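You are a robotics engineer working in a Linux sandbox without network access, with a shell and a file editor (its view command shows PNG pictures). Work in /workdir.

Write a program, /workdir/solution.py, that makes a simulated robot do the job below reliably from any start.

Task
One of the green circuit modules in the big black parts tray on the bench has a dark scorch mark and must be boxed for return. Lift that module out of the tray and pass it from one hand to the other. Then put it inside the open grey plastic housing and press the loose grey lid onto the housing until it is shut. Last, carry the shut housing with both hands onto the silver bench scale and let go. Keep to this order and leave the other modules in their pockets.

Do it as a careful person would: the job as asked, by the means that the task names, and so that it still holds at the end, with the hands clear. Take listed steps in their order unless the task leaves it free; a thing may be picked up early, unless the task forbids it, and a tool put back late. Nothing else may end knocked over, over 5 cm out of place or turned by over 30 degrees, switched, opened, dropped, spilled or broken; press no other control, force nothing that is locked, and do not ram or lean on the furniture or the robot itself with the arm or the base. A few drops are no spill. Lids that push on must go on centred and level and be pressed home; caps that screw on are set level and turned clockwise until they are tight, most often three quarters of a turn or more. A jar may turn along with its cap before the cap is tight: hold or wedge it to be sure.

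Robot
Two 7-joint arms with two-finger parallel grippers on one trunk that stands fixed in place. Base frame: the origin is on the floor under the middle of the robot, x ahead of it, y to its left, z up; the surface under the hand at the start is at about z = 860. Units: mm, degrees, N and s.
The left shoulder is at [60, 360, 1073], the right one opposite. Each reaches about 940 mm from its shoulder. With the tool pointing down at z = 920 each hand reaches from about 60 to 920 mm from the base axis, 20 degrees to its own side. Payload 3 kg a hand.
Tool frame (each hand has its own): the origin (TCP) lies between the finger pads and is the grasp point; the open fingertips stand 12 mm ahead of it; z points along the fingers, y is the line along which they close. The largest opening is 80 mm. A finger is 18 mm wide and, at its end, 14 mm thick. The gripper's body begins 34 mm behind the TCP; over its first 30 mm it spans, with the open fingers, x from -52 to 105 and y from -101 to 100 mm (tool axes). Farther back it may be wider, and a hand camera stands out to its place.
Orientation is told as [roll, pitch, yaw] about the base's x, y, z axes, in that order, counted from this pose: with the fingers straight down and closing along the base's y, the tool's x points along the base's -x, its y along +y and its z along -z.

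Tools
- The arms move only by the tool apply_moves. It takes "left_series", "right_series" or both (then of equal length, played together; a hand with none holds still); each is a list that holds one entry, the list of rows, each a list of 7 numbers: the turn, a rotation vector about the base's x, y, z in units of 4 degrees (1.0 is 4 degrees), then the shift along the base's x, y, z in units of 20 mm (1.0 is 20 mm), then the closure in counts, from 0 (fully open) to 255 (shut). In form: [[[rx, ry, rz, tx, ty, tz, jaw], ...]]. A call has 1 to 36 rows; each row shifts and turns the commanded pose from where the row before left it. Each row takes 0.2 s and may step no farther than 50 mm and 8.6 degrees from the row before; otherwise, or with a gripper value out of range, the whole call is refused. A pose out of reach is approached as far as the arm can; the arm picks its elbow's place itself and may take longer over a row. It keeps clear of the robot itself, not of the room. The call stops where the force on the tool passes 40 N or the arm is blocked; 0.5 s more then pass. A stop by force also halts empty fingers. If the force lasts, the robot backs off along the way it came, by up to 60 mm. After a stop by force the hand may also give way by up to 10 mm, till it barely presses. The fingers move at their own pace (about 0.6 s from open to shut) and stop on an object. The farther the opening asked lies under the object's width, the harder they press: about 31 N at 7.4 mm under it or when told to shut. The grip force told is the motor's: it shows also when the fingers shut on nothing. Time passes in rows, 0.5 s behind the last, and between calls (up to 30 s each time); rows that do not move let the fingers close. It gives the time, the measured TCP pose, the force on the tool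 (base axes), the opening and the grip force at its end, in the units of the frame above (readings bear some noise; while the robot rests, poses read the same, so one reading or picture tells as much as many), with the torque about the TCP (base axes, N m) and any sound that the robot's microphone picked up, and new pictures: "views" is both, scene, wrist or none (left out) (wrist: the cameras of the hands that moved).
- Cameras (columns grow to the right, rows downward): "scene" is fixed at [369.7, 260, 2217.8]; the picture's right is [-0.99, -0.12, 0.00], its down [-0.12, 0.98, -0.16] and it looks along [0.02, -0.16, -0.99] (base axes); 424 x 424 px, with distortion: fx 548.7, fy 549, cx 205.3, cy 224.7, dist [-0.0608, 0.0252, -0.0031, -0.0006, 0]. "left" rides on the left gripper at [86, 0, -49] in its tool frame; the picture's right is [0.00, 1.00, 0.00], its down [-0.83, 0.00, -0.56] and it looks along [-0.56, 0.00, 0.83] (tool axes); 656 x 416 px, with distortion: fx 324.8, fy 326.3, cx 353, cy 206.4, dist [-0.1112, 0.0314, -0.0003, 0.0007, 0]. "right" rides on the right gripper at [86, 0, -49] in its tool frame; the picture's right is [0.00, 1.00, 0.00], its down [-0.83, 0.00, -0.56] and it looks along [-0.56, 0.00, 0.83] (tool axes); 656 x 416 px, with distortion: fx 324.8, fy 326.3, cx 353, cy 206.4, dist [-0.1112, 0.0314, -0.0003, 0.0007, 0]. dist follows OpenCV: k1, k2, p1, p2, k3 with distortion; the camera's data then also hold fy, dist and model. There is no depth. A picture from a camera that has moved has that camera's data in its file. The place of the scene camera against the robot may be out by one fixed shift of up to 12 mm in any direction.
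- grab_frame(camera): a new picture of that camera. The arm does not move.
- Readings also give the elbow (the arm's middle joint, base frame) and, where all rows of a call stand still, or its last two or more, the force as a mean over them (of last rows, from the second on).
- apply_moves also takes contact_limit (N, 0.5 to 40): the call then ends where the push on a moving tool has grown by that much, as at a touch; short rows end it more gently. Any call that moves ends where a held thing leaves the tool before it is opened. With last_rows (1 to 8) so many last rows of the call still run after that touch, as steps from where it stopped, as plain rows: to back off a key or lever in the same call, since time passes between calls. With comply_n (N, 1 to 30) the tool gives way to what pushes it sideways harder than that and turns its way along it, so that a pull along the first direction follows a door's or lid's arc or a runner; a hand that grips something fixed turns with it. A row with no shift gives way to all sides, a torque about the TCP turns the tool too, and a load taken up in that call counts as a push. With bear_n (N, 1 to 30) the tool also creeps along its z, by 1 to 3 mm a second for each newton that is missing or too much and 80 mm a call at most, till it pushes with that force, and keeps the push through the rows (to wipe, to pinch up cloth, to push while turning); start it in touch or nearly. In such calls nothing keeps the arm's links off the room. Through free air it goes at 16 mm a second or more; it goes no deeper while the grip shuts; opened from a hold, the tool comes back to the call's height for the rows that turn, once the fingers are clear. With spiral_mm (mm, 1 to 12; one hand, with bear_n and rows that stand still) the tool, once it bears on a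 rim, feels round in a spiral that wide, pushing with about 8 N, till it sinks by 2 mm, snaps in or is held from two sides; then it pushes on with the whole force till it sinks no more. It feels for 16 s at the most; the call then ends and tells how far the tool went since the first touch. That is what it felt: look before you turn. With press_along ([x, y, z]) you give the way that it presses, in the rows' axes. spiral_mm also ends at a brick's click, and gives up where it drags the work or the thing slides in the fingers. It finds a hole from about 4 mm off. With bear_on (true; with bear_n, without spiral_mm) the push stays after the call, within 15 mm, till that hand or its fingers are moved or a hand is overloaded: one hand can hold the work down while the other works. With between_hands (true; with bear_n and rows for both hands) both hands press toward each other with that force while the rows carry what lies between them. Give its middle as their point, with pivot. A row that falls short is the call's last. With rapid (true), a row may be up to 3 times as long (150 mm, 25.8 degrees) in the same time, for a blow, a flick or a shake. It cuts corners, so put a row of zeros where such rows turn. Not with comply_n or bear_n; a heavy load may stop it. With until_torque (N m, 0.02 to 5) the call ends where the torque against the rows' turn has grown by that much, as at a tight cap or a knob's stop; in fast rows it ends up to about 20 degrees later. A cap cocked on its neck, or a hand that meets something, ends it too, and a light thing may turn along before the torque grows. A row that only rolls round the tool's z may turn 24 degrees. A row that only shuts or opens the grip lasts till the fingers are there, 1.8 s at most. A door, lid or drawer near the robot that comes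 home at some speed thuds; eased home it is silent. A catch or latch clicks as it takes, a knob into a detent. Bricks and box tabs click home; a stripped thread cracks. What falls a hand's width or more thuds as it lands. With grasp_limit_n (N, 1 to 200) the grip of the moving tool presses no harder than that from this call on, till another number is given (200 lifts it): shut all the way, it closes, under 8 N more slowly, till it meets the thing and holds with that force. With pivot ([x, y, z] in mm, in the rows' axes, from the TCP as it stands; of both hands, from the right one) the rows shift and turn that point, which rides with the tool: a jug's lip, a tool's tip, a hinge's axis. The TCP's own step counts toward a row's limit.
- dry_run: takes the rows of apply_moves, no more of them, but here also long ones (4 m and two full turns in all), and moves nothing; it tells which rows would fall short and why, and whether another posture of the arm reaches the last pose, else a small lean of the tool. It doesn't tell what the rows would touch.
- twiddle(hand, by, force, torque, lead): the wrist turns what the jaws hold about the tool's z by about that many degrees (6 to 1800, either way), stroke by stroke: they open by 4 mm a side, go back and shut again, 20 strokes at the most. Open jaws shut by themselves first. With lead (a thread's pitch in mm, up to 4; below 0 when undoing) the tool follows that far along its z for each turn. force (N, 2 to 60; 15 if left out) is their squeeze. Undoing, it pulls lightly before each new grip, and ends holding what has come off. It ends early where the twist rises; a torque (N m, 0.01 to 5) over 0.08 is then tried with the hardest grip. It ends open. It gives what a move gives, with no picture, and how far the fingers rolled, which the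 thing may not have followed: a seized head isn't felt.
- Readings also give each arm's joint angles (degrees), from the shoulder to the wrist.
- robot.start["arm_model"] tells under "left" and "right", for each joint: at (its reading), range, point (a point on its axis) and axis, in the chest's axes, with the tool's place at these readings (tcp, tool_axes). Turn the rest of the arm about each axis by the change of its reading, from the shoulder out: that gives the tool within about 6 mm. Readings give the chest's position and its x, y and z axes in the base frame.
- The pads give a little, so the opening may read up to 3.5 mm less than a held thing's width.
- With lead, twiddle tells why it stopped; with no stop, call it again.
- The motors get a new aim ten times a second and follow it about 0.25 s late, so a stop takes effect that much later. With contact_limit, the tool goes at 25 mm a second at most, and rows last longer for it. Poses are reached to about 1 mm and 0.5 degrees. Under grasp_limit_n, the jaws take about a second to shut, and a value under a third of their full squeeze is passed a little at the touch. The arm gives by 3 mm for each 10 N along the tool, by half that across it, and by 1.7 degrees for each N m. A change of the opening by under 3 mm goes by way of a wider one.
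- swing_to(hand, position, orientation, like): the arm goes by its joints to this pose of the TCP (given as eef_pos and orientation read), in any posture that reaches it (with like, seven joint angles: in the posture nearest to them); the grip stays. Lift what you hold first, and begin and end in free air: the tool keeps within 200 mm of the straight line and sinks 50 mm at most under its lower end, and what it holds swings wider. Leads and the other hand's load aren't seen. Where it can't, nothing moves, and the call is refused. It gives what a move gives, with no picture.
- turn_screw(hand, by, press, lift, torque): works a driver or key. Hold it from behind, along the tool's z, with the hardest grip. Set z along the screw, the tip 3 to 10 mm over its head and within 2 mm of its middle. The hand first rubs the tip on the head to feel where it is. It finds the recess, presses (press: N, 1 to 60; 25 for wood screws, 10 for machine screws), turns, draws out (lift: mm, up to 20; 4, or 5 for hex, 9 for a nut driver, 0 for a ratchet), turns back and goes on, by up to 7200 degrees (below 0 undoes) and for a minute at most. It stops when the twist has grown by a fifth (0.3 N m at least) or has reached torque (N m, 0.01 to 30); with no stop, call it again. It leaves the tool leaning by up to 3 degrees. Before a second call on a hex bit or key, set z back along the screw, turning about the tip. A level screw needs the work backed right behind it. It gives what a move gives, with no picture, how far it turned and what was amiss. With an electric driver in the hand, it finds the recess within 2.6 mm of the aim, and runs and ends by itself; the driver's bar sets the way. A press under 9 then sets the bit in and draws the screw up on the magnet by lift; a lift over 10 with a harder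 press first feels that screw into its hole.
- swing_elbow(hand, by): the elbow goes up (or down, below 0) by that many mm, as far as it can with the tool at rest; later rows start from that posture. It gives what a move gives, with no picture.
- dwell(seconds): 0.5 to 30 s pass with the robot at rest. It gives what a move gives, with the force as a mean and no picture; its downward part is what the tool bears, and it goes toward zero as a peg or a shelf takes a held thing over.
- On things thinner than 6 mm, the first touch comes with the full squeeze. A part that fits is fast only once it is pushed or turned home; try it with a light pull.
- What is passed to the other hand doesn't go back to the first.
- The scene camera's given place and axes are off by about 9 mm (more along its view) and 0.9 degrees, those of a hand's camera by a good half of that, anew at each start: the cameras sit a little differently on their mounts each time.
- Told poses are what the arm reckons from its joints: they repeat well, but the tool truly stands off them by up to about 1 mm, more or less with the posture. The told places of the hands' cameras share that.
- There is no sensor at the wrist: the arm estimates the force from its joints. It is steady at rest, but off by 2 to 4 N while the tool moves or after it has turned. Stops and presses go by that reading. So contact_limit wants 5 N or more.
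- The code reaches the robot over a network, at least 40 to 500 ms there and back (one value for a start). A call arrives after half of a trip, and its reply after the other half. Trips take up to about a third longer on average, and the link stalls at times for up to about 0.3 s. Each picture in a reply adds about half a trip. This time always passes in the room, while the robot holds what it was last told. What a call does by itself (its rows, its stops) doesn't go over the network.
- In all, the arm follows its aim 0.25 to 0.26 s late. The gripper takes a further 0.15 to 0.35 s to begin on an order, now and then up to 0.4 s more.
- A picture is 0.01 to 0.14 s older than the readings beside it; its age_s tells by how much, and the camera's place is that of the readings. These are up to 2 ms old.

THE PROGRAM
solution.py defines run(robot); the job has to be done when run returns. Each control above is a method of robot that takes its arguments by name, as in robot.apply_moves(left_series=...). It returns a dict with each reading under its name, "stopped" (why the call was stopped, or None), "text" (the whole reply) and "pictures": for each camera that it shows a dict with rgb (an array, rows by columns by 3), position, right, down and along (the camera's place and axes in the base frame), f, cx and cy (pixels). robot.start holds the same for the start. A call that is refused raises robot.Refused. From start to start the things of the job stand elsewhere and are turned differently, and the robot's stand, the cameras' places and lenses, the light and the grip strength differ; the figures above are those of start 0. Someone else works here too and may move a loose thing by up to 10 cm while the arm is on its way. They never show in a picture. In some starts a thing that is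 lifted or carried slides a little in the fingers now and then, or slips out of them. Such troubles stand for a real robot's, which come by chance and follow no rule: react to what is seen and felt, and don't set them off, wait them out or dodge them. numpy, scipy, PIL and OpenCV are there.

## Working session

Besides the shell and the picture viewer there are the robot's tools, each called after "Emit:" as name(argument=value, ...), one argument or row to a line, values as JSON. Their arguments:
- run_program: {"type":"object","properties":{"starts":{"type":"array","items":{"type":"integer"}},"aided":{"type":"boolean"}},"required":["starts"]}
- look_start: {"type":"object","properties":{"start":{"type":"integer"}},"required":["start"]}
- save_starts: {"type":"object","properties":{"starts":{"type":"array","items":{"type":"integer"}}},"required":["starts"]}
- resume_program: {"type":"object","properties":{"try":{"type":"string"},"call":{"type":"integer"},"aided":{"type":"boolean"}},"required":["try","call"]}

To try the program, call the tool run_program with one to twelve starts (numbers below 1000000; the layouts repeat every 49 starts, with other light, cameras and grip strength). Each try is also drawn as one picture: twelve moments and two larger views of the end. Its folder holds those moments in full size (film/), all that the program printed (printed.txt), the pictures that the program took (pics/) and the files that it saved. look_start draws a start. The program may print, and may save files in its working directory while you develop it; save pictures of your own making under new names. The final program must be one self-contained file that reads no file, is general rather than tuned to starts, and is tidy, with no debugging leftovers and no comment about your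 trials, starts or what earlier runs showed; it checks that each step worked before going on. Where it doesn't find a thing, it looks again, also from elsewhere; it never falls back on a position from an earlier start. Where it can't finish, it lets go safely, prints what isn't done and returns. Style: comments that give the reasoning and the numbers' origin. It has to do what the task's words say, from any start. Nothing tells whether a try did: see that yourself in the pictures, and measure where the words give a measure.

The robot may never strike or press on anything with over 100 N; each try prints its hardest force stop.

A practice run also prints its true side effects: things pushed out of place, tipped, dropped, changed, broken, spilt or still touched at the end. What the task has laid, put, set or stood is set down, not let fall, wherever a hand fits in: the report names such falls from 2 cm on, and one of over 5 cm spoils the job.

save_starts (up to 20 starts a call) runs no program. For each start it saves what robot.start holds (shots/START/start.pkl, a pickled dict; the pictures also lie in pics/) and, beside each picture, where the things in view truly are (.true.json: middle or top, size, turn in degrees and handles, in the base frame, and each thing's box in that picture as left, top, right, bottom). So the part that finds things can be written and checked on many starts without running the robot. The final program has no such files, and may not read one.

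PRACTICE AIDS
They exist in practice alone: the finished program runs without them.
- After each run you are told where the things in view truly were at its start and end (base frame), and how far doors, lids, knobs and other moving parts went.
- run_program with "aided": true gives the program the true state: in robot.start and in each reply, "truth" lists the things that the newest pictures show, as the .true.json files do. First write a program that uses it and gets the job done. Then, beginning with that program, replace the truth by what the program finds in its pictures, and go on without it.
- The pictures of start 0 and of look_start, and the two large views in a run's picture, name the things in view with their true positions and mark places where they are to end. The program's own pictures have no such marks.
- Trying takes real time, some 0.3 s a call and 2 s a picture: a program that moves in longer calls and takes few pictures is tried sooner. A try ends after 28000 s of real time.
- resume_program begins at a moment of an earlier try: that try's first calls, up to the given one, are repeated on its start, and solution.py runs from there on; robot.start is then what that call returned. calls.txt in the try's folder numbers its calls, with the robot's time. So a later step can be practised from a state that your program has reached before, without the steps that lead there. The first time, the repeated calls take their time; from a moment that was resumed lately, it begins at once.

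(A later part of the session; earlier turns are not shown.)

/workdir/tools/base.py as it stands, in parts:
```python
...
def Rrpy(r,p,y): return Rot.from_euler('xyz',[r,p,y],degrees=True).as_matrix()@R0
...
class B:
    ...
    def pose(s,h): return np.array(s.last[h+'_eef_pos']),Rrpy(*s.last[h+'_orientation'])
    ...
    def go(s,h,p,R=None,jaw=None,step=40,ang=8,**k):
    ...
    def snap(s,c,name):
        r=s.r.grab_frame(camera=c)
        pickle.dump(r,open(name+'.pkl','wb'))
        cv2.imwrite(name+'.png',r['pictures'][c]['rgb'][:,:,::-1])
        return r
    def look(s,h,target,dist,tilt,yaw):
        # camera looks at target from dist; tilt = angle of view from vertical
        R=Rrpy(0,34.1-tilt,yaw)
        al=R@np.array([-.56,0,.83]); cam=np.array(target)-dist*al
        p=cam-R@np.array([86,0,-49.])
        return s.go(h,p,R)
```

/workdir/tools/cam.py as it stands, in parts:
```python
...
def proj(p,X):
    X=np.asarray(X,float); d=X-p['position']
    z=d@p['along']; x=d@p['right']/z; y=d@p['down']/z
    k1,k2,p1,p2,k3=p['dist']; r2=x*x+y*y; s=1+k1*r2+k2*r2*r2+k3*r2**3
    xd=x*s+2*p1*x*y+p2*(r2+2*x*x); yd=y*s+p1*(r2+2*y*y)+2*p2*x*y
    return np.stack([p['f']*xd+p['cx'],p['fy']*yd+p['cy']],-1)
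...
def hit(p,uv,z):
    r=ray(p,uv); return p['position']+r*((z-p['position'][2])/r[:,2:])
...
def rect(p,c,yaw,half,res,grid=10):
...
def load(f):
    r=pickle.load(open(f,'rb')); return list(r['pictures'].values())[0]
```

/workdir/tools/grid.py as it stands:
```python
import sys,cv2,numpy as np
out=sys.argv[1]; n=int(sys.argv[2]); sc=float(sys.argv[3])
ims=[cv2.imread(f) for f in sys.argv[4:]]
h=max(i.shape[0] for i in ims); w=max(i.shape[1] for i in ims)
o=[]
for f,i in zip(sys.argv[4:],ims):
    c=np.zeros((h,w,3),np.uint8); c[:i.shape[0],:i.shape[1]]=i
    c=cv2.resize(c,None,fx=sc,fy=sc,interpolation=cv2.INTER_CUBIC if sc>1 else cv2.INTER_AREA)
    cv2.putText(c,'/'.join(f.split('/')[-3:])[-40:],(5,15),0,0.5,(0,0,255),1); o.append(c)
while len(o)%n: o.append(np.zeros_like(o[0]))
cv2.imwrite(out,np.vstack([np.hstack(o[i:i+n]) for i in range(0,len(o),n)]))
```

View /workdir/view/a.png

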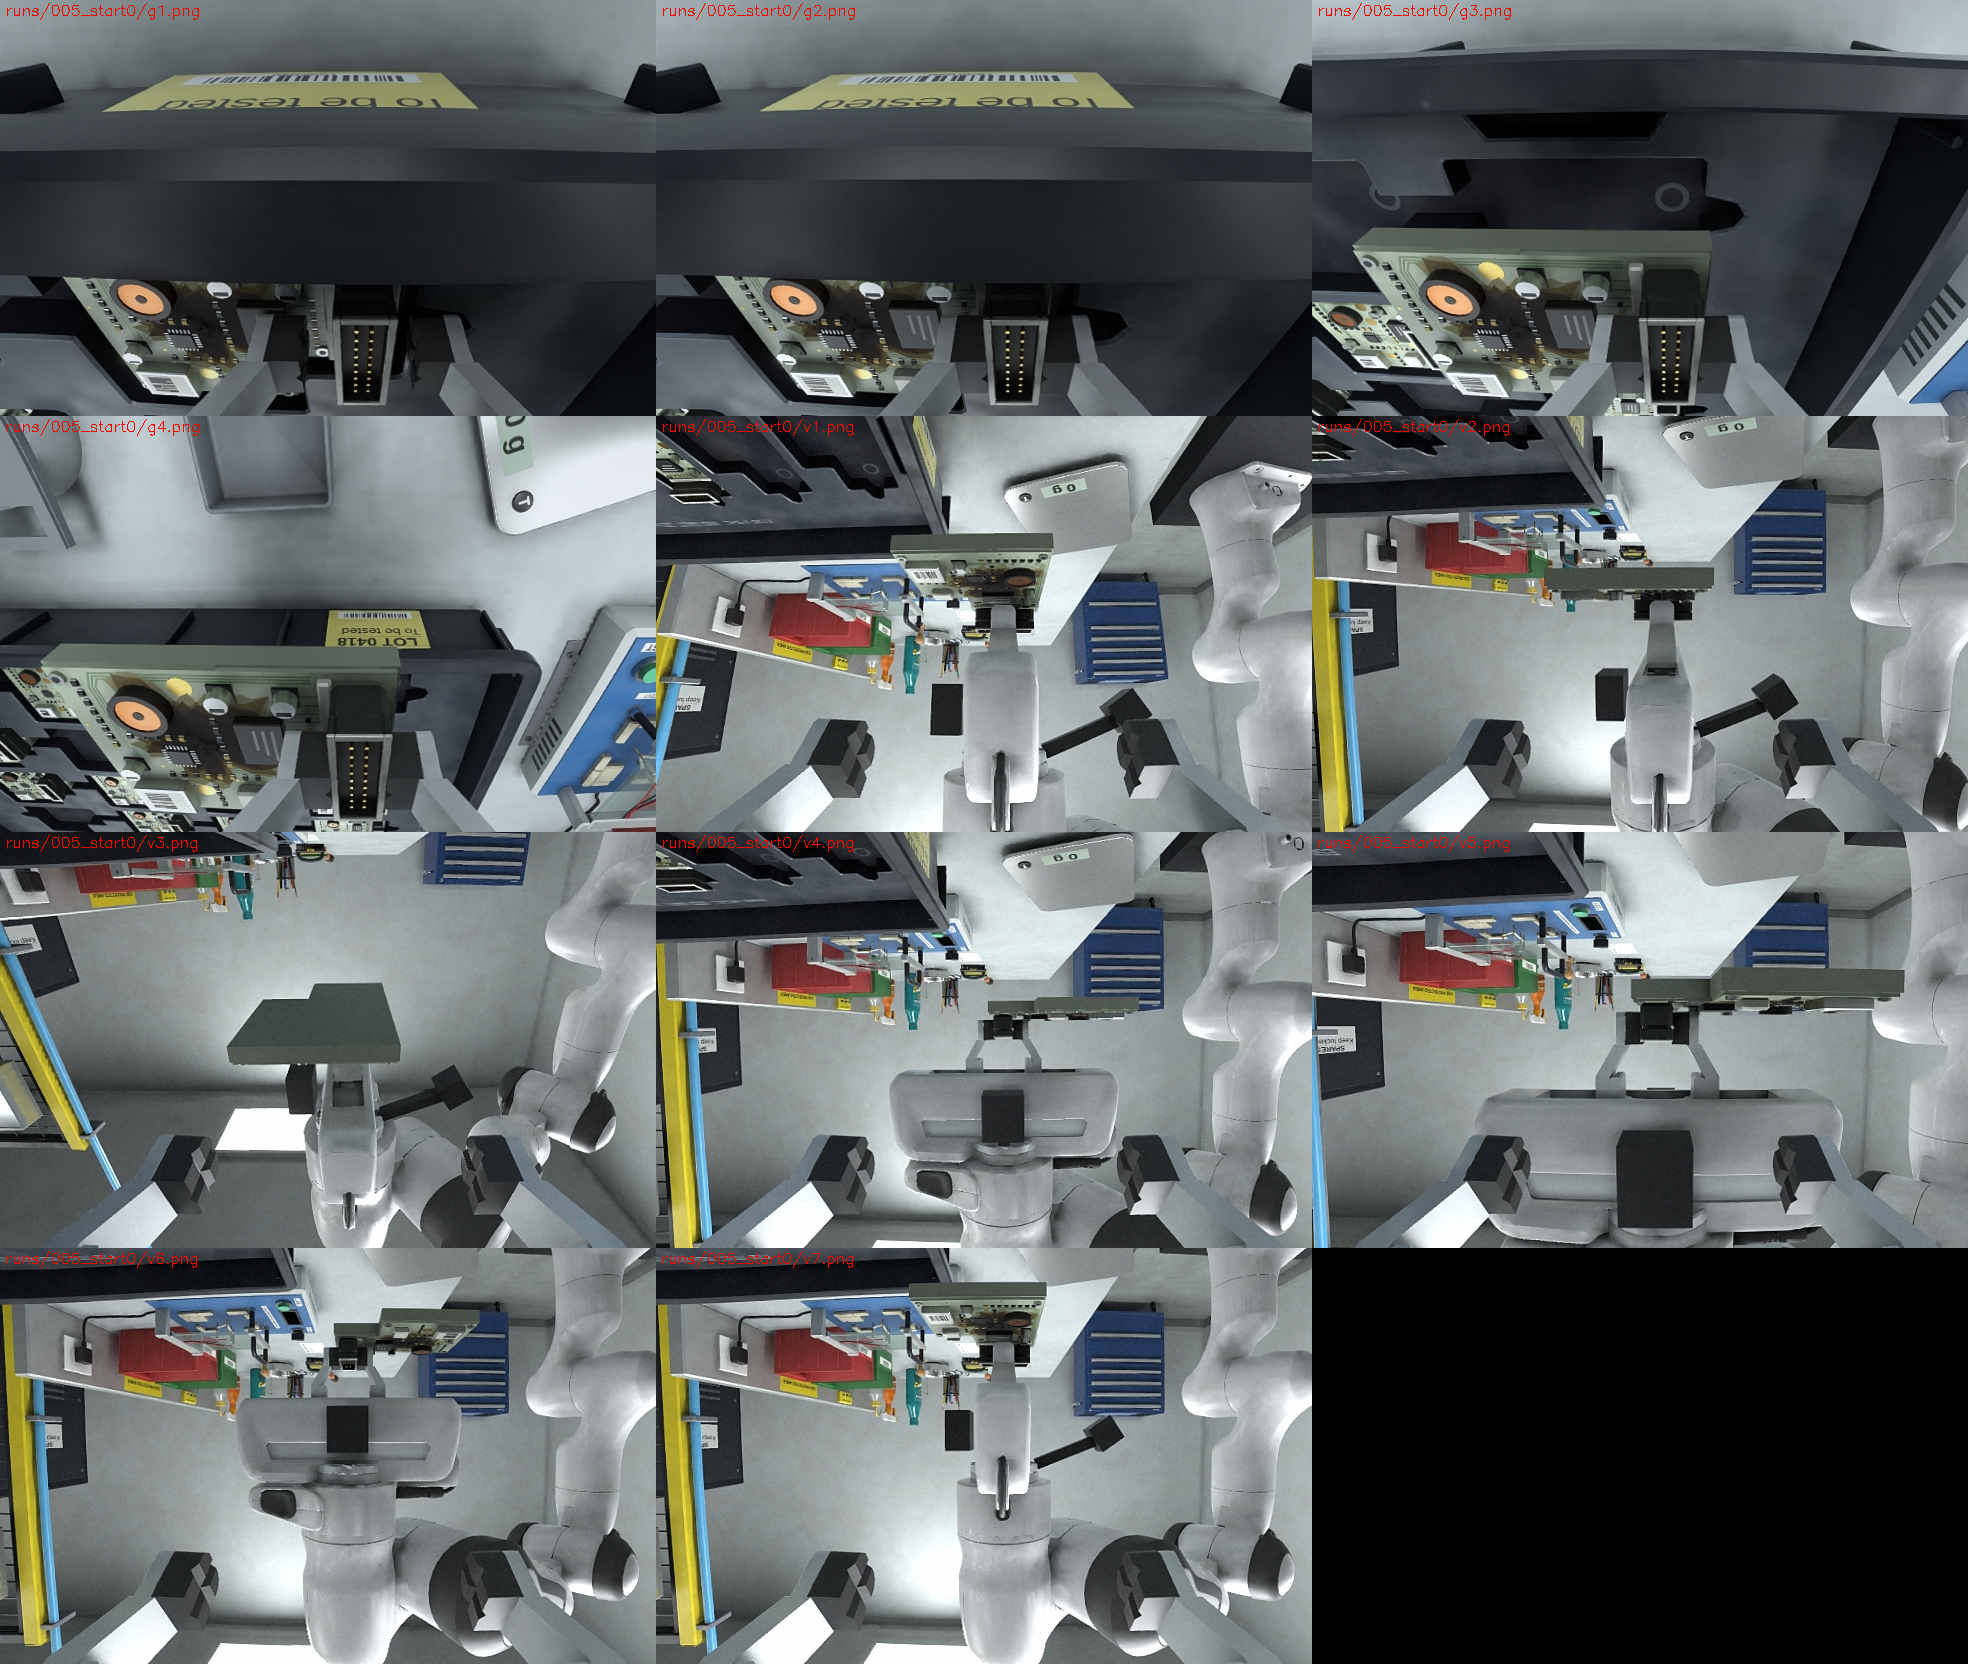

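```bash
cd /workdir; cat >> tools/cam.py <<'E'
def rect3(p,c,ex,ey,half,res,grid=10):
    ex=np.array(ex,float); ey=np.array(ey,float)
    u=np.arange(-half[0],half[0],res); v=np.arange(half[1],-half[1],-res)
    X=np.array(c)+u[None,:,None]*ex+v[:,None,None]*ey
    m=proj(p,X).astype(np.float32)
    im=cv2.remap(p['rgb'][:,:,::-1],m[...,0],m[...,1],cv2.INTER_CUBIC).copy()
    o=im.copy()
    for g in range(-(half[0]//grid)*grid,half[0],grid):
        i=int((g+half[0])/res); cv2.line(o,(i,0),(i,len(v)),(0,0,255) if g==0 else (0,255,255),1); cv2.putText(im,str(g),(i,10),0,0.35,(0,0,255))
    for g in range(-(half[1]//grid)*grid,half[1],grid):
        i=int((half[1]-g)/res); cv2.line(o,(0,i),(len(u),i),(0,0,255) if g==0 else (0,255,255),1); cv2.putText(im,str(g),(0,i),0,0.35,(0,0,255))
    return cv2.addWeighted(im,.75,o,.25,0)
E
cat > /tmp/a.py <<'E'
import sys; sys.path.insert(0,'tools')
from cam import *
D='runs/005_start0/'
a=rect3(load(D+'v5.pkl'),[500,60,1120],[1,0,0],[0,0,1],(130,80),0.2)
b=rect3(load(D+'v2.pkl'),[520,60,1140],[1,0,0],[0,0,1],(130,80),0.2)
cv2.imwrite('view/a.png',np.vstack([a,b]))
D='runs/004_start0/'
# tray rim height: near rim edges
p=load(D+'m_top.pkl'); q=load(D+'m_34.pkl'); r=load('runs/005_start0/g3.pkl')
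for P,uvs in ((p,[(340,86),(340,108)]),(q,[(340,15),(340,28),(340,71)]),(r,[(340,44),(340,56),(340,110)])):
    for uv in uvs:
        print(uv,[np.round(hit(P,uv,z)[0,0],1) for z in (940,950,960,970,980)])
E
python3 /tmp/a.py
```

```text
(340, 86) [np.float64(588.6), np.float64(590.8), np.float64(593.0), np.float64(595.2), np.float64(597.5)]
(340, 108) [np.float64(601.6), np.float64(603.1), np.float64(604.7), np.float64(606.2), np.float64(607.8)]
(340, 15) [np.float64(594.7), np.float64(594.2), np.float64(593.8), np.float64(593.4), np.float64(593.0)]
(340, 28) [np.float64(598.8), np.float64(598.0), np.float64(597.3), np.float64(596.5), np.float64(595.7)]
(340, 71) [np.float64(613.3), np.float64(611.4), np.float64(609.5), np.float64(607.5), np.float64(605.6)]
(340, 44) [np.float64(594.6), np.float64(593.3), np.float64(592.1), np.float64(590.9), np.float64(589.6)]
(340, 56) [np.float64(598.0), np.float64(596.5), np.float64(594.9), np.float64(593.4), np.float64(591.8)]
(340, 110) [np.float64(615.0), np.float64(611.9), np.float64(608.7), np.float64(605.6), np.float64(602.4)]
```

View /workdir/view/a.png

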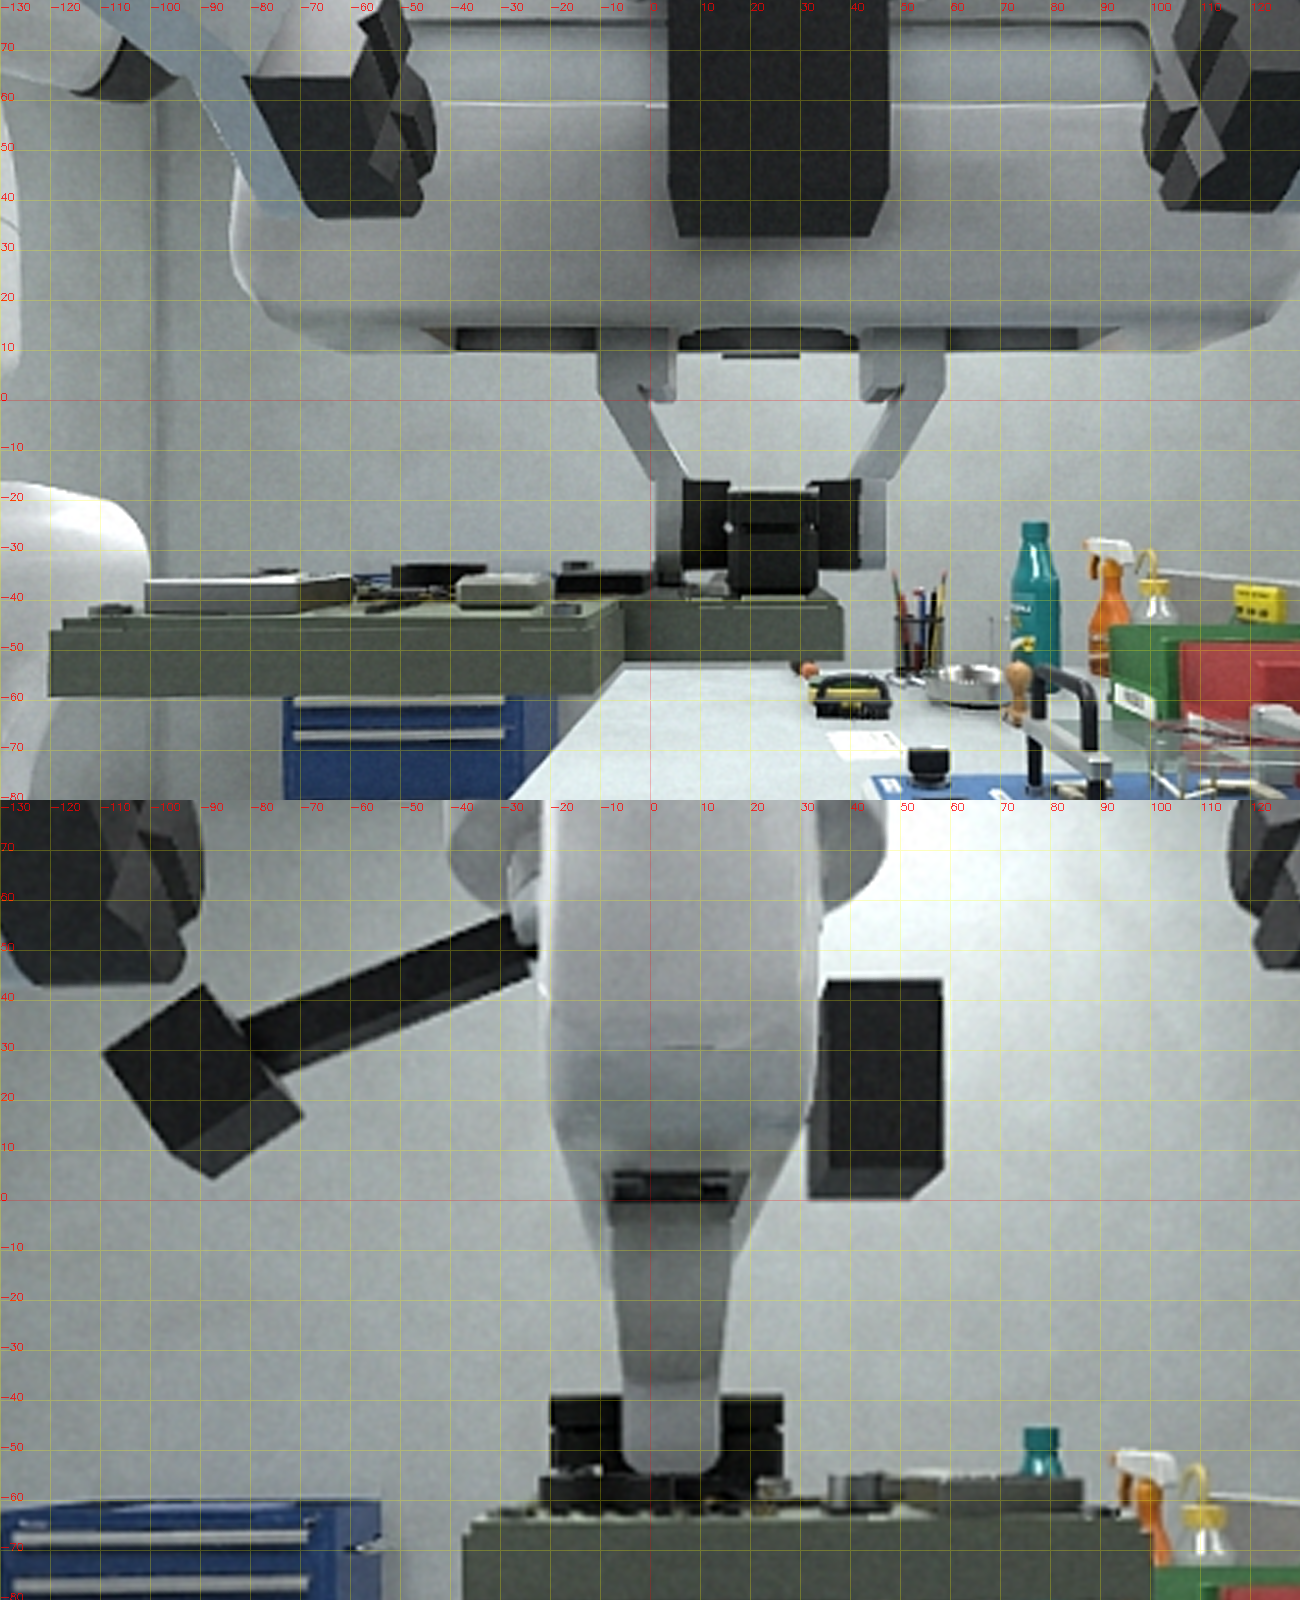

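```bash
cd /workdir; cat > /tmp/a.py <<'E'
import sys; sys.path.insert(0,'tools')
from cam import *
D='runs/004_start0/'
a=rect(load(D+'h_top.pkl'),[433,-11,898],92,(70,80),0.2)
b=rect(load(D+'l_top.pkl'),[450,-230,918],-90,(70,80),0.2)
c=rect3(load(D+'l_75_90.pkl'),[450,-285,900],[1,0,0],[0,0,1],(140,40),0.2)
cv2.imwrite('view/a.png',np.vstack([np.hstack([a,b]),c]))
E
python3 /tmp/a.py
```

```text
(no output)
```

View /workdir/view/a.png

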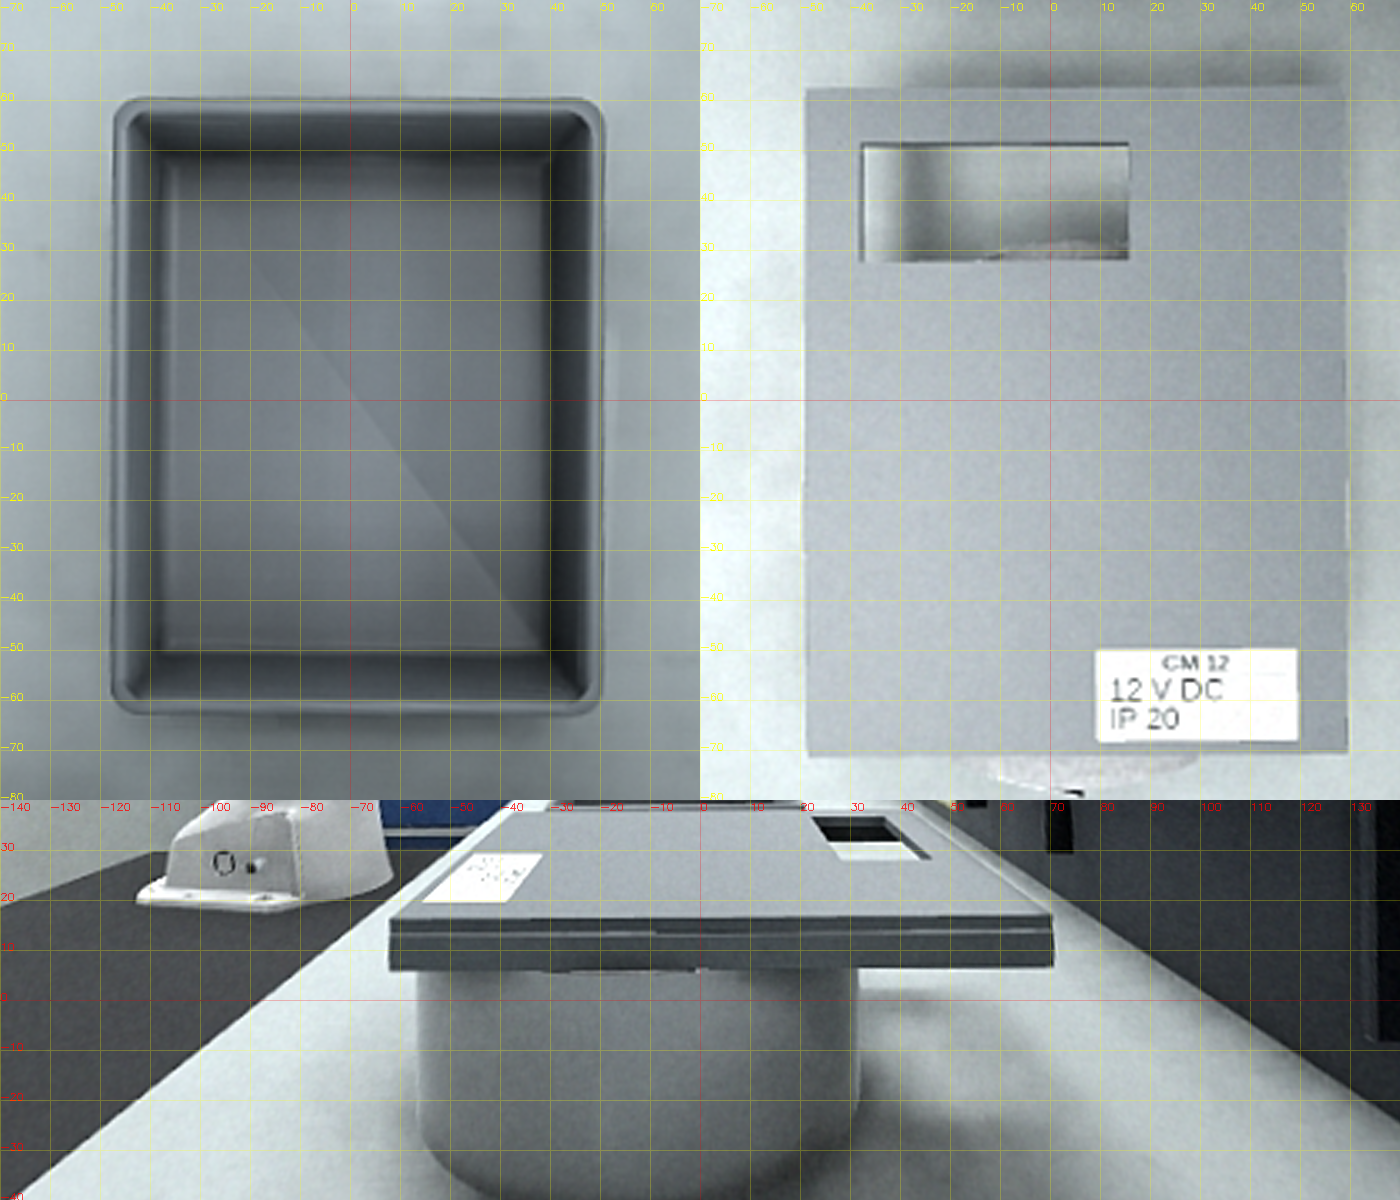

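```bash
cd /workdir; cat >> tools/base.py <<'E'
def tr(r,*ns):
    for t in r['truth']:
        if t['name'] in ns: print('   TRUE',t['name'],t['centre'],t.get('yaw'),'tilt',t.get('tilt'),t.get('foot_top_z'))
def Rz(a): return Rot.from_euler('z',a,degrees=True).as_matrix()
E
cat tools/base.py > solution.py; cat >> solution.py <<'E'
def run(robot):
    b=B(robot)
    T={t['name']:t for t in robot.start['truth']}
    H=np.array(T['module housing']['centre']); L=np.array(T['housing lid']['centre'])
    hy=T['module housing']['yaw']-180
    b.go('left',[450,400,1150])
    G=L+Rz(-90)@[33.5,44.5,0]; G[2]=918+6
    R=Rrpy(0,-15,0)
    b.go('right',G+[0,0,40],R,jaw=70)
    for i in range(3):
        b.last=robot.apply_moves(right_series=[[[0,0,0,0,0,0,70]]]); print(b.last['right_eef_pos'],b.last['right_orientation'])
    for i in range(5):
        b.last=robot.apply_moves(right_series=[[[0,0,0,0.02,0,0,70]]]); print(b.last['right_eef_pos'],b.last['right_orientation'])
    for i in range(5):
        b.last=robot.apply_moves(right_series=[[[0,0,0,-0.02,0,0,70]]]); print(b.last['right_eef_pos'],b.last['right_orientation'])
    G[0]-=2
    b.go('right',G+[0,0,15],R,step=10)
    b.go('right',G,R,step=5,contact_limit=6)
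    b.snap('right','a1')
    b.go('right',b.pose('right')[0],jaw=255); b.last=robot.dwell(seconds=1)
    tr(b.snap('right','a2'),'housing lid')
    b.go('right',G+[0,0,60],R,step=10)
    tr(b.snap('right','a3'),'housing lid')
    b.go('right',[500,-100,1150],R)
    b.look('left',[470,-80,1140],220,125,-90); tr(b.snap('left','a4'),'housing lid')
    b.look('left',[470,-80,1140],220,92,-90); tr(b.snap('left','a5'),'housing lid')
    b.go('left',[450,300,1150],Rrpy(0,0,0))
    b.look('left',H,260,60,-90)
    r=b.snap('right','a6'); t=[t for t in r['truth'] if t['name']=='housing lid'][0]
    p,Q=b.pose('right'); off=np.array(t['centre'])-p; d=Rz(hy-t['yaw'])
    goal=np.array([H[0],H[1],896])-d@off
    b.go('right',goal+[0,0,25],d@Q)
    b.go('right',goal+[0,0,12],d@Q,step=5); tr(b.snap('left','a7'),'housing lid','module housing')
    r=b.go('right',goal+[0,0,-3],d@Q,step=2,contact_limit=6); print(r['text'][-300:]); tr(b.snap('left','a8'),'housing lid','module housing')
    b.go('right',b.pose('right')[0],jaw=90); b.last=robot.dwell(seconds=1)
    b.go('right',b.pose('right')[0]+[0,0,40]); tr(b.snap('left','a9'),'housing lid','module housing')
    b.go('right',[H[0],H[1],930],Rrpy(0,0,0),jaw=255)
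    for k in (8,20,35):
        r=b.go('right',[H[0],H[1],900],step=2,contact_limit=k); print(r['text'][:200],r['text'][-300:]);  tr(b.snap('left','b%d'%k),'housing lid','module housing')
    b.go('right',[H[0],H[1],960]); tr(b.snap('left','c'),'housing lid','module housing')
E
```

```text
(no output)
```

Emit:
run_program(
  starts=[0],
  aided=true,
)

```text
start 0: the program ran to its end; ended at 61 s after 49 calls; force stops 0; side effects: none; picture: runs/006_start0/film.png
truly, at the start (base frame, mm): scorched control module middle [684.0, 54.0, 924.0], turned 0.0 degrees; module housing middle [433.0, -11.0, 879.0], turned 92.0 degrees; bench scale middle [409.0, 260.0, 869.0], turned 21.0 degrees; housing lid middle [450.0, -230.0, 913.0], turned -90.0 degrees; bench scale tare button middle [491.0, 200.0, 879.0], slid to -0.0 (shut 0.0, open 2.0); yellow lot label middle [602.0, 79.0, 906.0], turned -90.0 degrees; green test button middle [645.0, 367.0, 921.0], slid to -0.0 (shut 0.0, open 4.0); control module middle [684.0, -267.0, 924.0], turned 0.0 degrees; duct tape middle [430.0, -230.0, 884.0], turned -90.0 degrees; control module middle [684.0, -426.0, 924.0], turned 0.0 degrees; tester lid middle [796.0, 445.0, 963.0], turned to 0.0 degrees (shut 0.0, open 100.0); sprung test probes middle [785.0, 444.0, 935.0], slid to -0.0 (shut 0.0, open 5.0); tester power switch middle [645.0, 525.0, 927.0], turned to 0.0 degrees (shut 0.0, open 90.0); control module middle [787.0, -106.0, 924.0], turned 0.0 degrees; control module middle [786.0, -426.0, 924.0], turned 0.0 degrees; control module middle [890.0, 53.0, 924.0], turned 0.0 degrees
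truly, at the end (base frame, mm): scorched control module middle [684.0, 54.0, 924.0], turned 0.0 degrees; module housing middle [433.0, -11.0, 879.0], turned 92.0 degrees; bench scale middle [409.0, 260.0, 869.0], turned 21.0 degrees; housing lid middle [433.0, -11.0, 897.0], turned -88.0 degrees; bench scale tare button middle [491.0, 200.0, 879.0], slid to -0.0 (shut 0.0, open 2.0); yellow lot label middle [602.0, 79.0, 906.0], turned -90.0 degrees; duct tape middle [430.0, -230.0, 884.0], turned -90.0 degrees; right bench drawer middle [412.0, -220.0, 693.0], slid to 0.0 (shut 0.0, open 220.0); green test button middle [645.0, 367.0, 921.0], slid to -0.0 (shut 0.0, open 4.0); control module middle [684.0, -267.0, 924.0], turned 0.0 degrees; control module middle [787.0, -106.0, 924.0], turned 0.0 degrees
truly, parts that move: bench scale tare button slides from 0 (shut) to 2 (open) mm: -0 at the start, -0 to -0 on the way, -0 at the end; green test button slides from 0 (shut) to 4 (open) mm: -0 at the start, -0 to -0 on the way, -0 at the end; tester lid turns from 0 (shut) to 100 (open) degrees: 0 at the start, 0 to 0 on the way, 0 at the end; sprung test probes slides from 0 (shut) to 5 (open) mm: -0 at the start, -0 to -0 on the way, -0 at the end; tester power switch turns from 0 (shut) to 90 (open) degrees: 0 at the start, 0 to 0 on the way, 0 at the end; right bench drawer slides from 0 (shut) to 220 (open) mm: 0 at the start, 0 to 0 on the way, 0 at the end
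tool changed by as much as was asked; the commanded pose now lies on the row's line, as far along as the tool got
   TRUE module housing [433.0, -11.0, 879.0] 92.0 tilt 0 [860.0, 898.0]
   TRUE housing lid [433.0, -11.0, 897.0] -88.0 tilt 0 [892.0, 903.0]
right go [433. -11. 900.] [ 0.3 -0.1 -0.1] -> [433.3 -10.2 915.5] [0.3, -0.1, -0.1] F [-0.7, -1.4, 2.5] w 0.0 g 21.6 J [12.3, 8.7, 30.5, 134.9, -7.0, 37.6, 48.2] stopped in row 6 (right hand): the force on the tool changed by as much as was asked; the commanded pose now lies on the row's line, as far along as the tool got
time: 55.8
left_eef_pos: [433.4, 115.3, 1002.8]
left_orientation: [0.0, -26.0, -90.1]
left_contact_force: [-0.4, -0.8, -0.5]
left_ft_torque: [0.02, 0.05, 0.27]
left_gripper_width: 80.0
left_grip_force the tool's z of: [70.0, -290.0]
chest position: [-0.2, 0.0, 1073.2]
chest axes: [[1.0, 0.0, 0.0001], [0.0, 1.0, 0.0], [-0.0001, 0.0, 1.0]]
stopped in row 6 (right hand): the force on the tool changed by as much as was asked; the commanded pose now lies on the row's line, as far along as the tool got
   TRUE module housing [433.0, -10.0, 879.0] 92.0 tilt 0 [860.0, 898.0]
   TRUE housing lid [433.0, -11.0, 897.0] -88.0 tilt 0 [892.0, 903.0]
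right go [433. -11. 900.] [ 0.3 -0.1 -0.1] -> [433.3 -10.3 915.3] [0.3, -0.3, -0.1] F [0.1, 0.2, 1.7] w 0.0 g 21.6 J [12.4, 8.6, 30.4, 134.9, -7.1, 37.4, 48.2] stopped in row 8 (right hand): the force on the tool changed by as much as was asked; the commanded pose now lies on the row's line, as far along as the tool got
time: 58.6
left_eef_pos: [433.3, 115.4, 1002.9]
left_orientation: [0.0, -26.0, -90.1]
left_contact_force: [-0.3, -0.7, 1.5]
left_ft_torque: [0.06, -0.01, 0.2]
left_gripper_width: 80.0
left_grip_force: the tool's z of: [70.0, -290.0]
chest position: [-0.2, 0.0, 1073.2]
chest axes: [[1.0, 0.0, 0.0001], [0.0, 1.0, 0.0], [-0.0001, 0.0, 1.0]]
stopped in row 8 (right hand): the force on the tool changed by as much as was asked; the commanded pose now lies on the row's line, as far along as the tool got
   TRUE module housing [434.0, -11.0, 879.0] 92.0 tilt 0 [860.0, 898.0]
   TRUE housing lid [433.0, -11.0, 897.0] -88.0 tilt 0 [892.0, 903.0]
right go [433. -11. 960.] [ 0.3 -0.3 -0.1] -> [431.9 -13.1 957.7] [0.1, -0.2, -0.2] F [-0.4, -2.8, -4.1] w 0.0 g 21.1 J [11.7, 2.7, 31.3, 134.0, -2.1, 43.4, 44.7] None
   TRUE module housing [433.0, -11.0, 879.0] 92.0 tilt 0 [860.0, 898.0]
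   TRUE housing lid [433.0, -11.0, 897.0] -88.0 tilt 0 [892.0, 903.0]
```

```bash
cd /workdir; D=$(ls -d runs/* | tail -1); cat $D/printed.txt | sed 's/J \[[^]]*\]//' | cut -c1-260; python3 tools/grid.py view/a.png 3 1 $D/a[134578].png $D/a9.png $D/b35.png $D/c.png
```

```text
left go [ 450  400 1150] [0.1 0.  0. ] -> [ 449.9  400.3 1149.4] [-0.1, 0.0, 0.0] F [-0.4, 0.5, 0.6] w 80.0 g 0.1  None
right go [ 494.5 -263.5  964. ] [  0. -15.   0.] -> [ 494.6 -263.6  963.9] [-0.3, -14.9, 0.3] F [-0.6, 0.6, -1.1] w 57.9 g 0.0  None
[494.7, -263.5, 964.4] [-0.3, -14.9, 0.3]
[494.7, -263.5, 964.3] [-0.3, -14.9, 0.3]
[494.7, -263.5, 964.3] [-0.3, -14.9, 0.3]
[494.7, -263.5, 964.3] [-0.3, -14.9, 0.3]
[495.4, -263.5, 964.4] [-0.3, -14.9, 0.3]
[495.4, -263.5, 964.3] [-0.3, -14.9, 0.3]
[495.4, -263.5, 964.3] [-0.3, -14.9, 0.3]
[496.5, -263.3, 964.5] [-0.3, -14.9, 0.3]
[496.5, -263.3, 964.5] [-0.3, -14.9, 0.3]
[495.5, -263.3, 964.5] [-0.3, -14.9, 0.3]
[495.6, -263.3, 964.6] [-0.3, -14.9, 0.3]
[495.6, -263.3, 964.5] [-0.3, -14.9, 0.3]
[494.5, -263.7, 964.5] [-0.3, -15.0, 0.3]
right go [ 492.5 -263.5  939. ] [  0. -15.   0.] -> [ 492.  -263.3  938.2] [0.3, -14.9, -0.4] F [0.2, 0.9, -0.1] w 57.9 g 0.1  None
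right go [ 492.5 -263.5  924. ] [  0. -15.   0.] -> [ 492.5 -263.2  924.9] [-0.3, -14.9, 0.3] F [0.1, -2.1, 1.4] w 57.9 g 0.1  None
right go [ 492.5 -263.2  924.9] [ -0.3 -14.9   0.3] -> [ 492.4 -263.3  924.3] [-0.3, -14.9, 0.3] F [-0.4, -2.3, 1.6] w 43.0 g 30.9  None
   TRUE housing lid [450.0, -230.0, 913.0] -90.0 tilt 0 [908.0, 919.0]
right go [ 492.5 -263.5  984. ] [  0. -15.   0.] -> [ 492.7 -263.6  984.6] [0.1, -15.0, -0.1] F [0.0, -1.3, -2.5] w 43.0 g 30.7  None
   TRUE housing lid [451.0, -231.0, 974.0] -91.0 tilt 0 [968.0, 979.0]
right go [ 500 -100 1150] [  0. -15.   0.] -> [ 500.8  -99.4 1150.4] [0.1, -15.0, -0.2] F [0.8, -0.5, -2.0] w 43.0 g 31.5  None
left go [ 470.    53.  1100.7] [180.  -89.1  90. ] -> [ 470.8   52.8 1100.1] [172.0, -89.1, 98.0] F [0.8, 1.6, -2.4] w 80.0 g 0.0  None
   TRUE housing lid [459.0, -67.0, 1139.0] -91.0 tilt 0 [1134.0, 1145.0]
left go [ 470.    52.9 1179.5] [  0.  -57.9 -90. ] -> [ 470.4   53.5 1180.3] [-0.6, -57.9, -89.3] F [1.4, 1.3, -0.5] w 80.0 g 0.1  None
   TRUE housing lid [458.0, -67.0, 1139.0] -90.0 tilt 0 [1134.0, 1145.0]
left go [ 450  300 1150] [0. 0. 0.] -> [ 448.8  300.6 1150.4] [0.1, 0.2, -0.1] F [-3.1, -0.5, 0.3] w 80.0 g 0.1  None
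left go [ 433.   115.5 1003. ] [ -0.  -25.9 -90. ] -> [ 433.4  115.4 1002.8] [0.0, -26.1, -90.1] F [-1.9, -0.6, -0.6] w 80.0 g 0.0  None
right go [475.4 -41.8 932.2] [  0.1 -15.    1.9] -> [474.9 -42.3 932.7] [-0.1, -15.2, 2.1] F [-0.9, -0.8, 1.0] w 43.0 g 30.8  None
right go [475.4 -41.8 919.2] [  0.1 -15.    1.9] -> [475.8 -41.7 918.9] [0.5, -15.2, 1.8] F [-1.3, -1.0, 0.2] w 43.0 g 31.2  None
   TRUE module housing [433.0, -11.0, 879.0] 92.0 tilt 0 [860.0, 898.0]
   TRUE housing lid [433.0, -10.0, 908.0] -88.0 tilt 1 [902.0, 914.0]
right go [475.4 -41.8 904.2] [  0.1 -15.    1.9] -> [476.9 -41.1 914.3] [-0.1, -14.8, 2.0] F [1.0, -0.5, 1.3] w 43.0 g 31.2  stopped in row 6 (right hand): the force on the tool changed by as much as was asked; the commanded pose now lies on the row's line, as
the tool's z of: [60.0, -290.0]
chest position: [-0.2, 0.0, 1073.2]
chest axes: [[1.0, 0.0, 0.0001], [0.0, 1.0, 0.0], [-0.0001, 0.0, 1.0]]
stopped in row 6 (right hand): the force on the tool changed by as much as was asked; the commanded pose now lies on the row's line, as far along as the tool got
   TRUE module housing [433.0, -11.0, 879.0] 92.0 tilt 0 [860.0, 898.0]
   TRUE housing lid [433.0, -10.0, 903.0] -88.0 tilt 0 [898.0, 909.0]
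right go [476.9 -41.1 914.3] [ -0.1 -14.8   2. ] -> [476.1 -41.7 914. ] [-0.2, -14.8, 2.0] F [0.9, -0.9, -0.2] w 52.0 g 0.1  None
right go [476.1 -41.7 954. ] [ -0.2 -14.8   2. ] -> [476.3 -41.9 953.2] [-0.1, -14.7, 1.9] F [-0.3, 0.8, -3.3] w 52.0 g 0.2  None
   TRUE module housing [433.0, -11.0, 879.0] 92.0 tilt 0 [860.0, 898.0]
   TRUE housing lid [433.0, -11.0, 897.0] -88.0 tilt 0 [892.0, 903.0]
right go [433. -11. 930.] [0. 0. 0.] -> [432.4 -10.9 930.7] [0.3, -0.1, -0.1] F [0.7, 1.9, -0.2] w 0.0 g 21.7  None
right go [433. -11. 900.] [ 0.3 -0.1 -0.1] -> [432.8 -10.7 915.5] [0.3, -0.1, -0.1] F [0.4, 0.7, 1.6] w 0.0 g 21.5  stopped in row 10 (right hand): the force on the tool changed by as much as was asked; the commanded pose now lies on the row's line, as far alo
time: 53.6
left_eef_pos: [433.4, 115.3, 1002.8]
left_orientation: [0.0, -26.0, -90.1]
left_contact_force: [-0.2, -0.4, -1.1]
left_ft_torque: [-0.18, 0.07, 0.08]
left_gripper_width: 80.0
left_grip_forc ol's z of: [70.0, -290.0]
chest position: [-0.1, 0.0, 1073.2]
chest axes: [[1.0, 0.0, 0.0], [0.0, 1.0, 0.0], [0.0, 0.0, 1.0]]
heard: snap
stopped in row 10 (right hand): the force on the tool changed by as much as was asked; the commanded pose now lies on the row's line, as far along as the tool got
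   TRUE module housing [433.0, -11.0, 879.0] 92.0 tilt 0 [860.0, 898.0]
   TRUE housing lid [433.0, -11.0, 897.0] -88.0 tilt 0 [892.0, 903.0]
right go [433. -11. 900.] [ 0.3 -0.1 -0.1] -> [433.3 -10.2 915.5] [0.3, -0.1, -0.1] F [-0.7, -1.4, 2.5] w 0.0 g 21.6  stopped in row 6 (right hand): the force on the tool changed by as much as was asked; the commanded pose now lies on the row's line, as far al
time: 55.8
left_eef_pos: [433.4, 115.3, 1002.8]
left_orientation: [0.0, -26.0, -90.1]
left_contact_force: [-0.4, -0.8, -0.5]
left_ft_torque: [0.02, 0.05, 0.27]
left_gripper_width: 80.0
left_grip_force the tool's z of: [70.0, -290.0]
chest position: [-0.2, 0.0, 1073.2]
chest axes: [[1.0, 0.0, 0.0001], [0.0, 1.0, 0.0], [-0.0001, 0.0, 1.0]]
stopped in row 6 (right hand): the force on the tool changed by as much as was asked; the commanded pose now lies on the row's line, as far along as the tool got
   TRUE module housing [433.0, -10.0, 879.0] 92.0 tilt 0 [860.0, 898.0]
   TRUE housing lid [433.0, -11.0, 897.0] -88.0 tilt 0 [892.0, 903.0]
right go [433. -11. 900.] [ 0.3 -0.1 -0.1] -> [433.3 -10.3 915.3] [0.3, -0.3, -0.1] F [0.1, 0.2, 1.7] w 0.0 g 21.6  stopped in row 8 (right hand): the force on the tool changed by as much as was asked; the commanded pose now lies on the row's line, as far alon
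time: 58.6
left_eef_pos: [433.3, 115.4, 1002.9]
left_orientation: [0.0, -26.0, -90.1]
left_contact_force: [-0.3, -0.7, 1.5]
left_ft_torque: [0.06, -0.01, 0.2]
left_gripper_width: 80.0
left_grip_force: the tool's z of: [70.0, -290.0]
chest position: [-0.2, 0.0, 1073.2]
chest axes: [[1.0, 0.0, 0.0001], [0.0, 1.0, 0.0], [-0.0001, 0.0, 1.0]]
stopped in row 8 (right hand): the force on the tool changed by as much as was asked; the commanded pose now lies on the row's line, as far along as the tool got
   TRUE module housing [434.0, -11.0, 879.0] 92.0 tilt 0 [860.0, 898.0]
   TRUE housing lid [433.0, -11.0, 897.0] -88.0 tilt 0 [892.0, 903.0]
right go [433. -11. 960.] [ 0.3 -0.3 -0.1] -> [431.9 -13.1 957.7] [0.1, -0.2, -0.2] F [-0.4, -2.8, -4.1] w 0.0 g 21.1  None
   TRUE module housing [433.0, -11.0, 879.0] 92.0 tilt 0 [860.0, 898.0]
   TRUE housing lid [433.0, -11.0, 897.0] -88.0 tilt 0 [892.0, 903.0]
```

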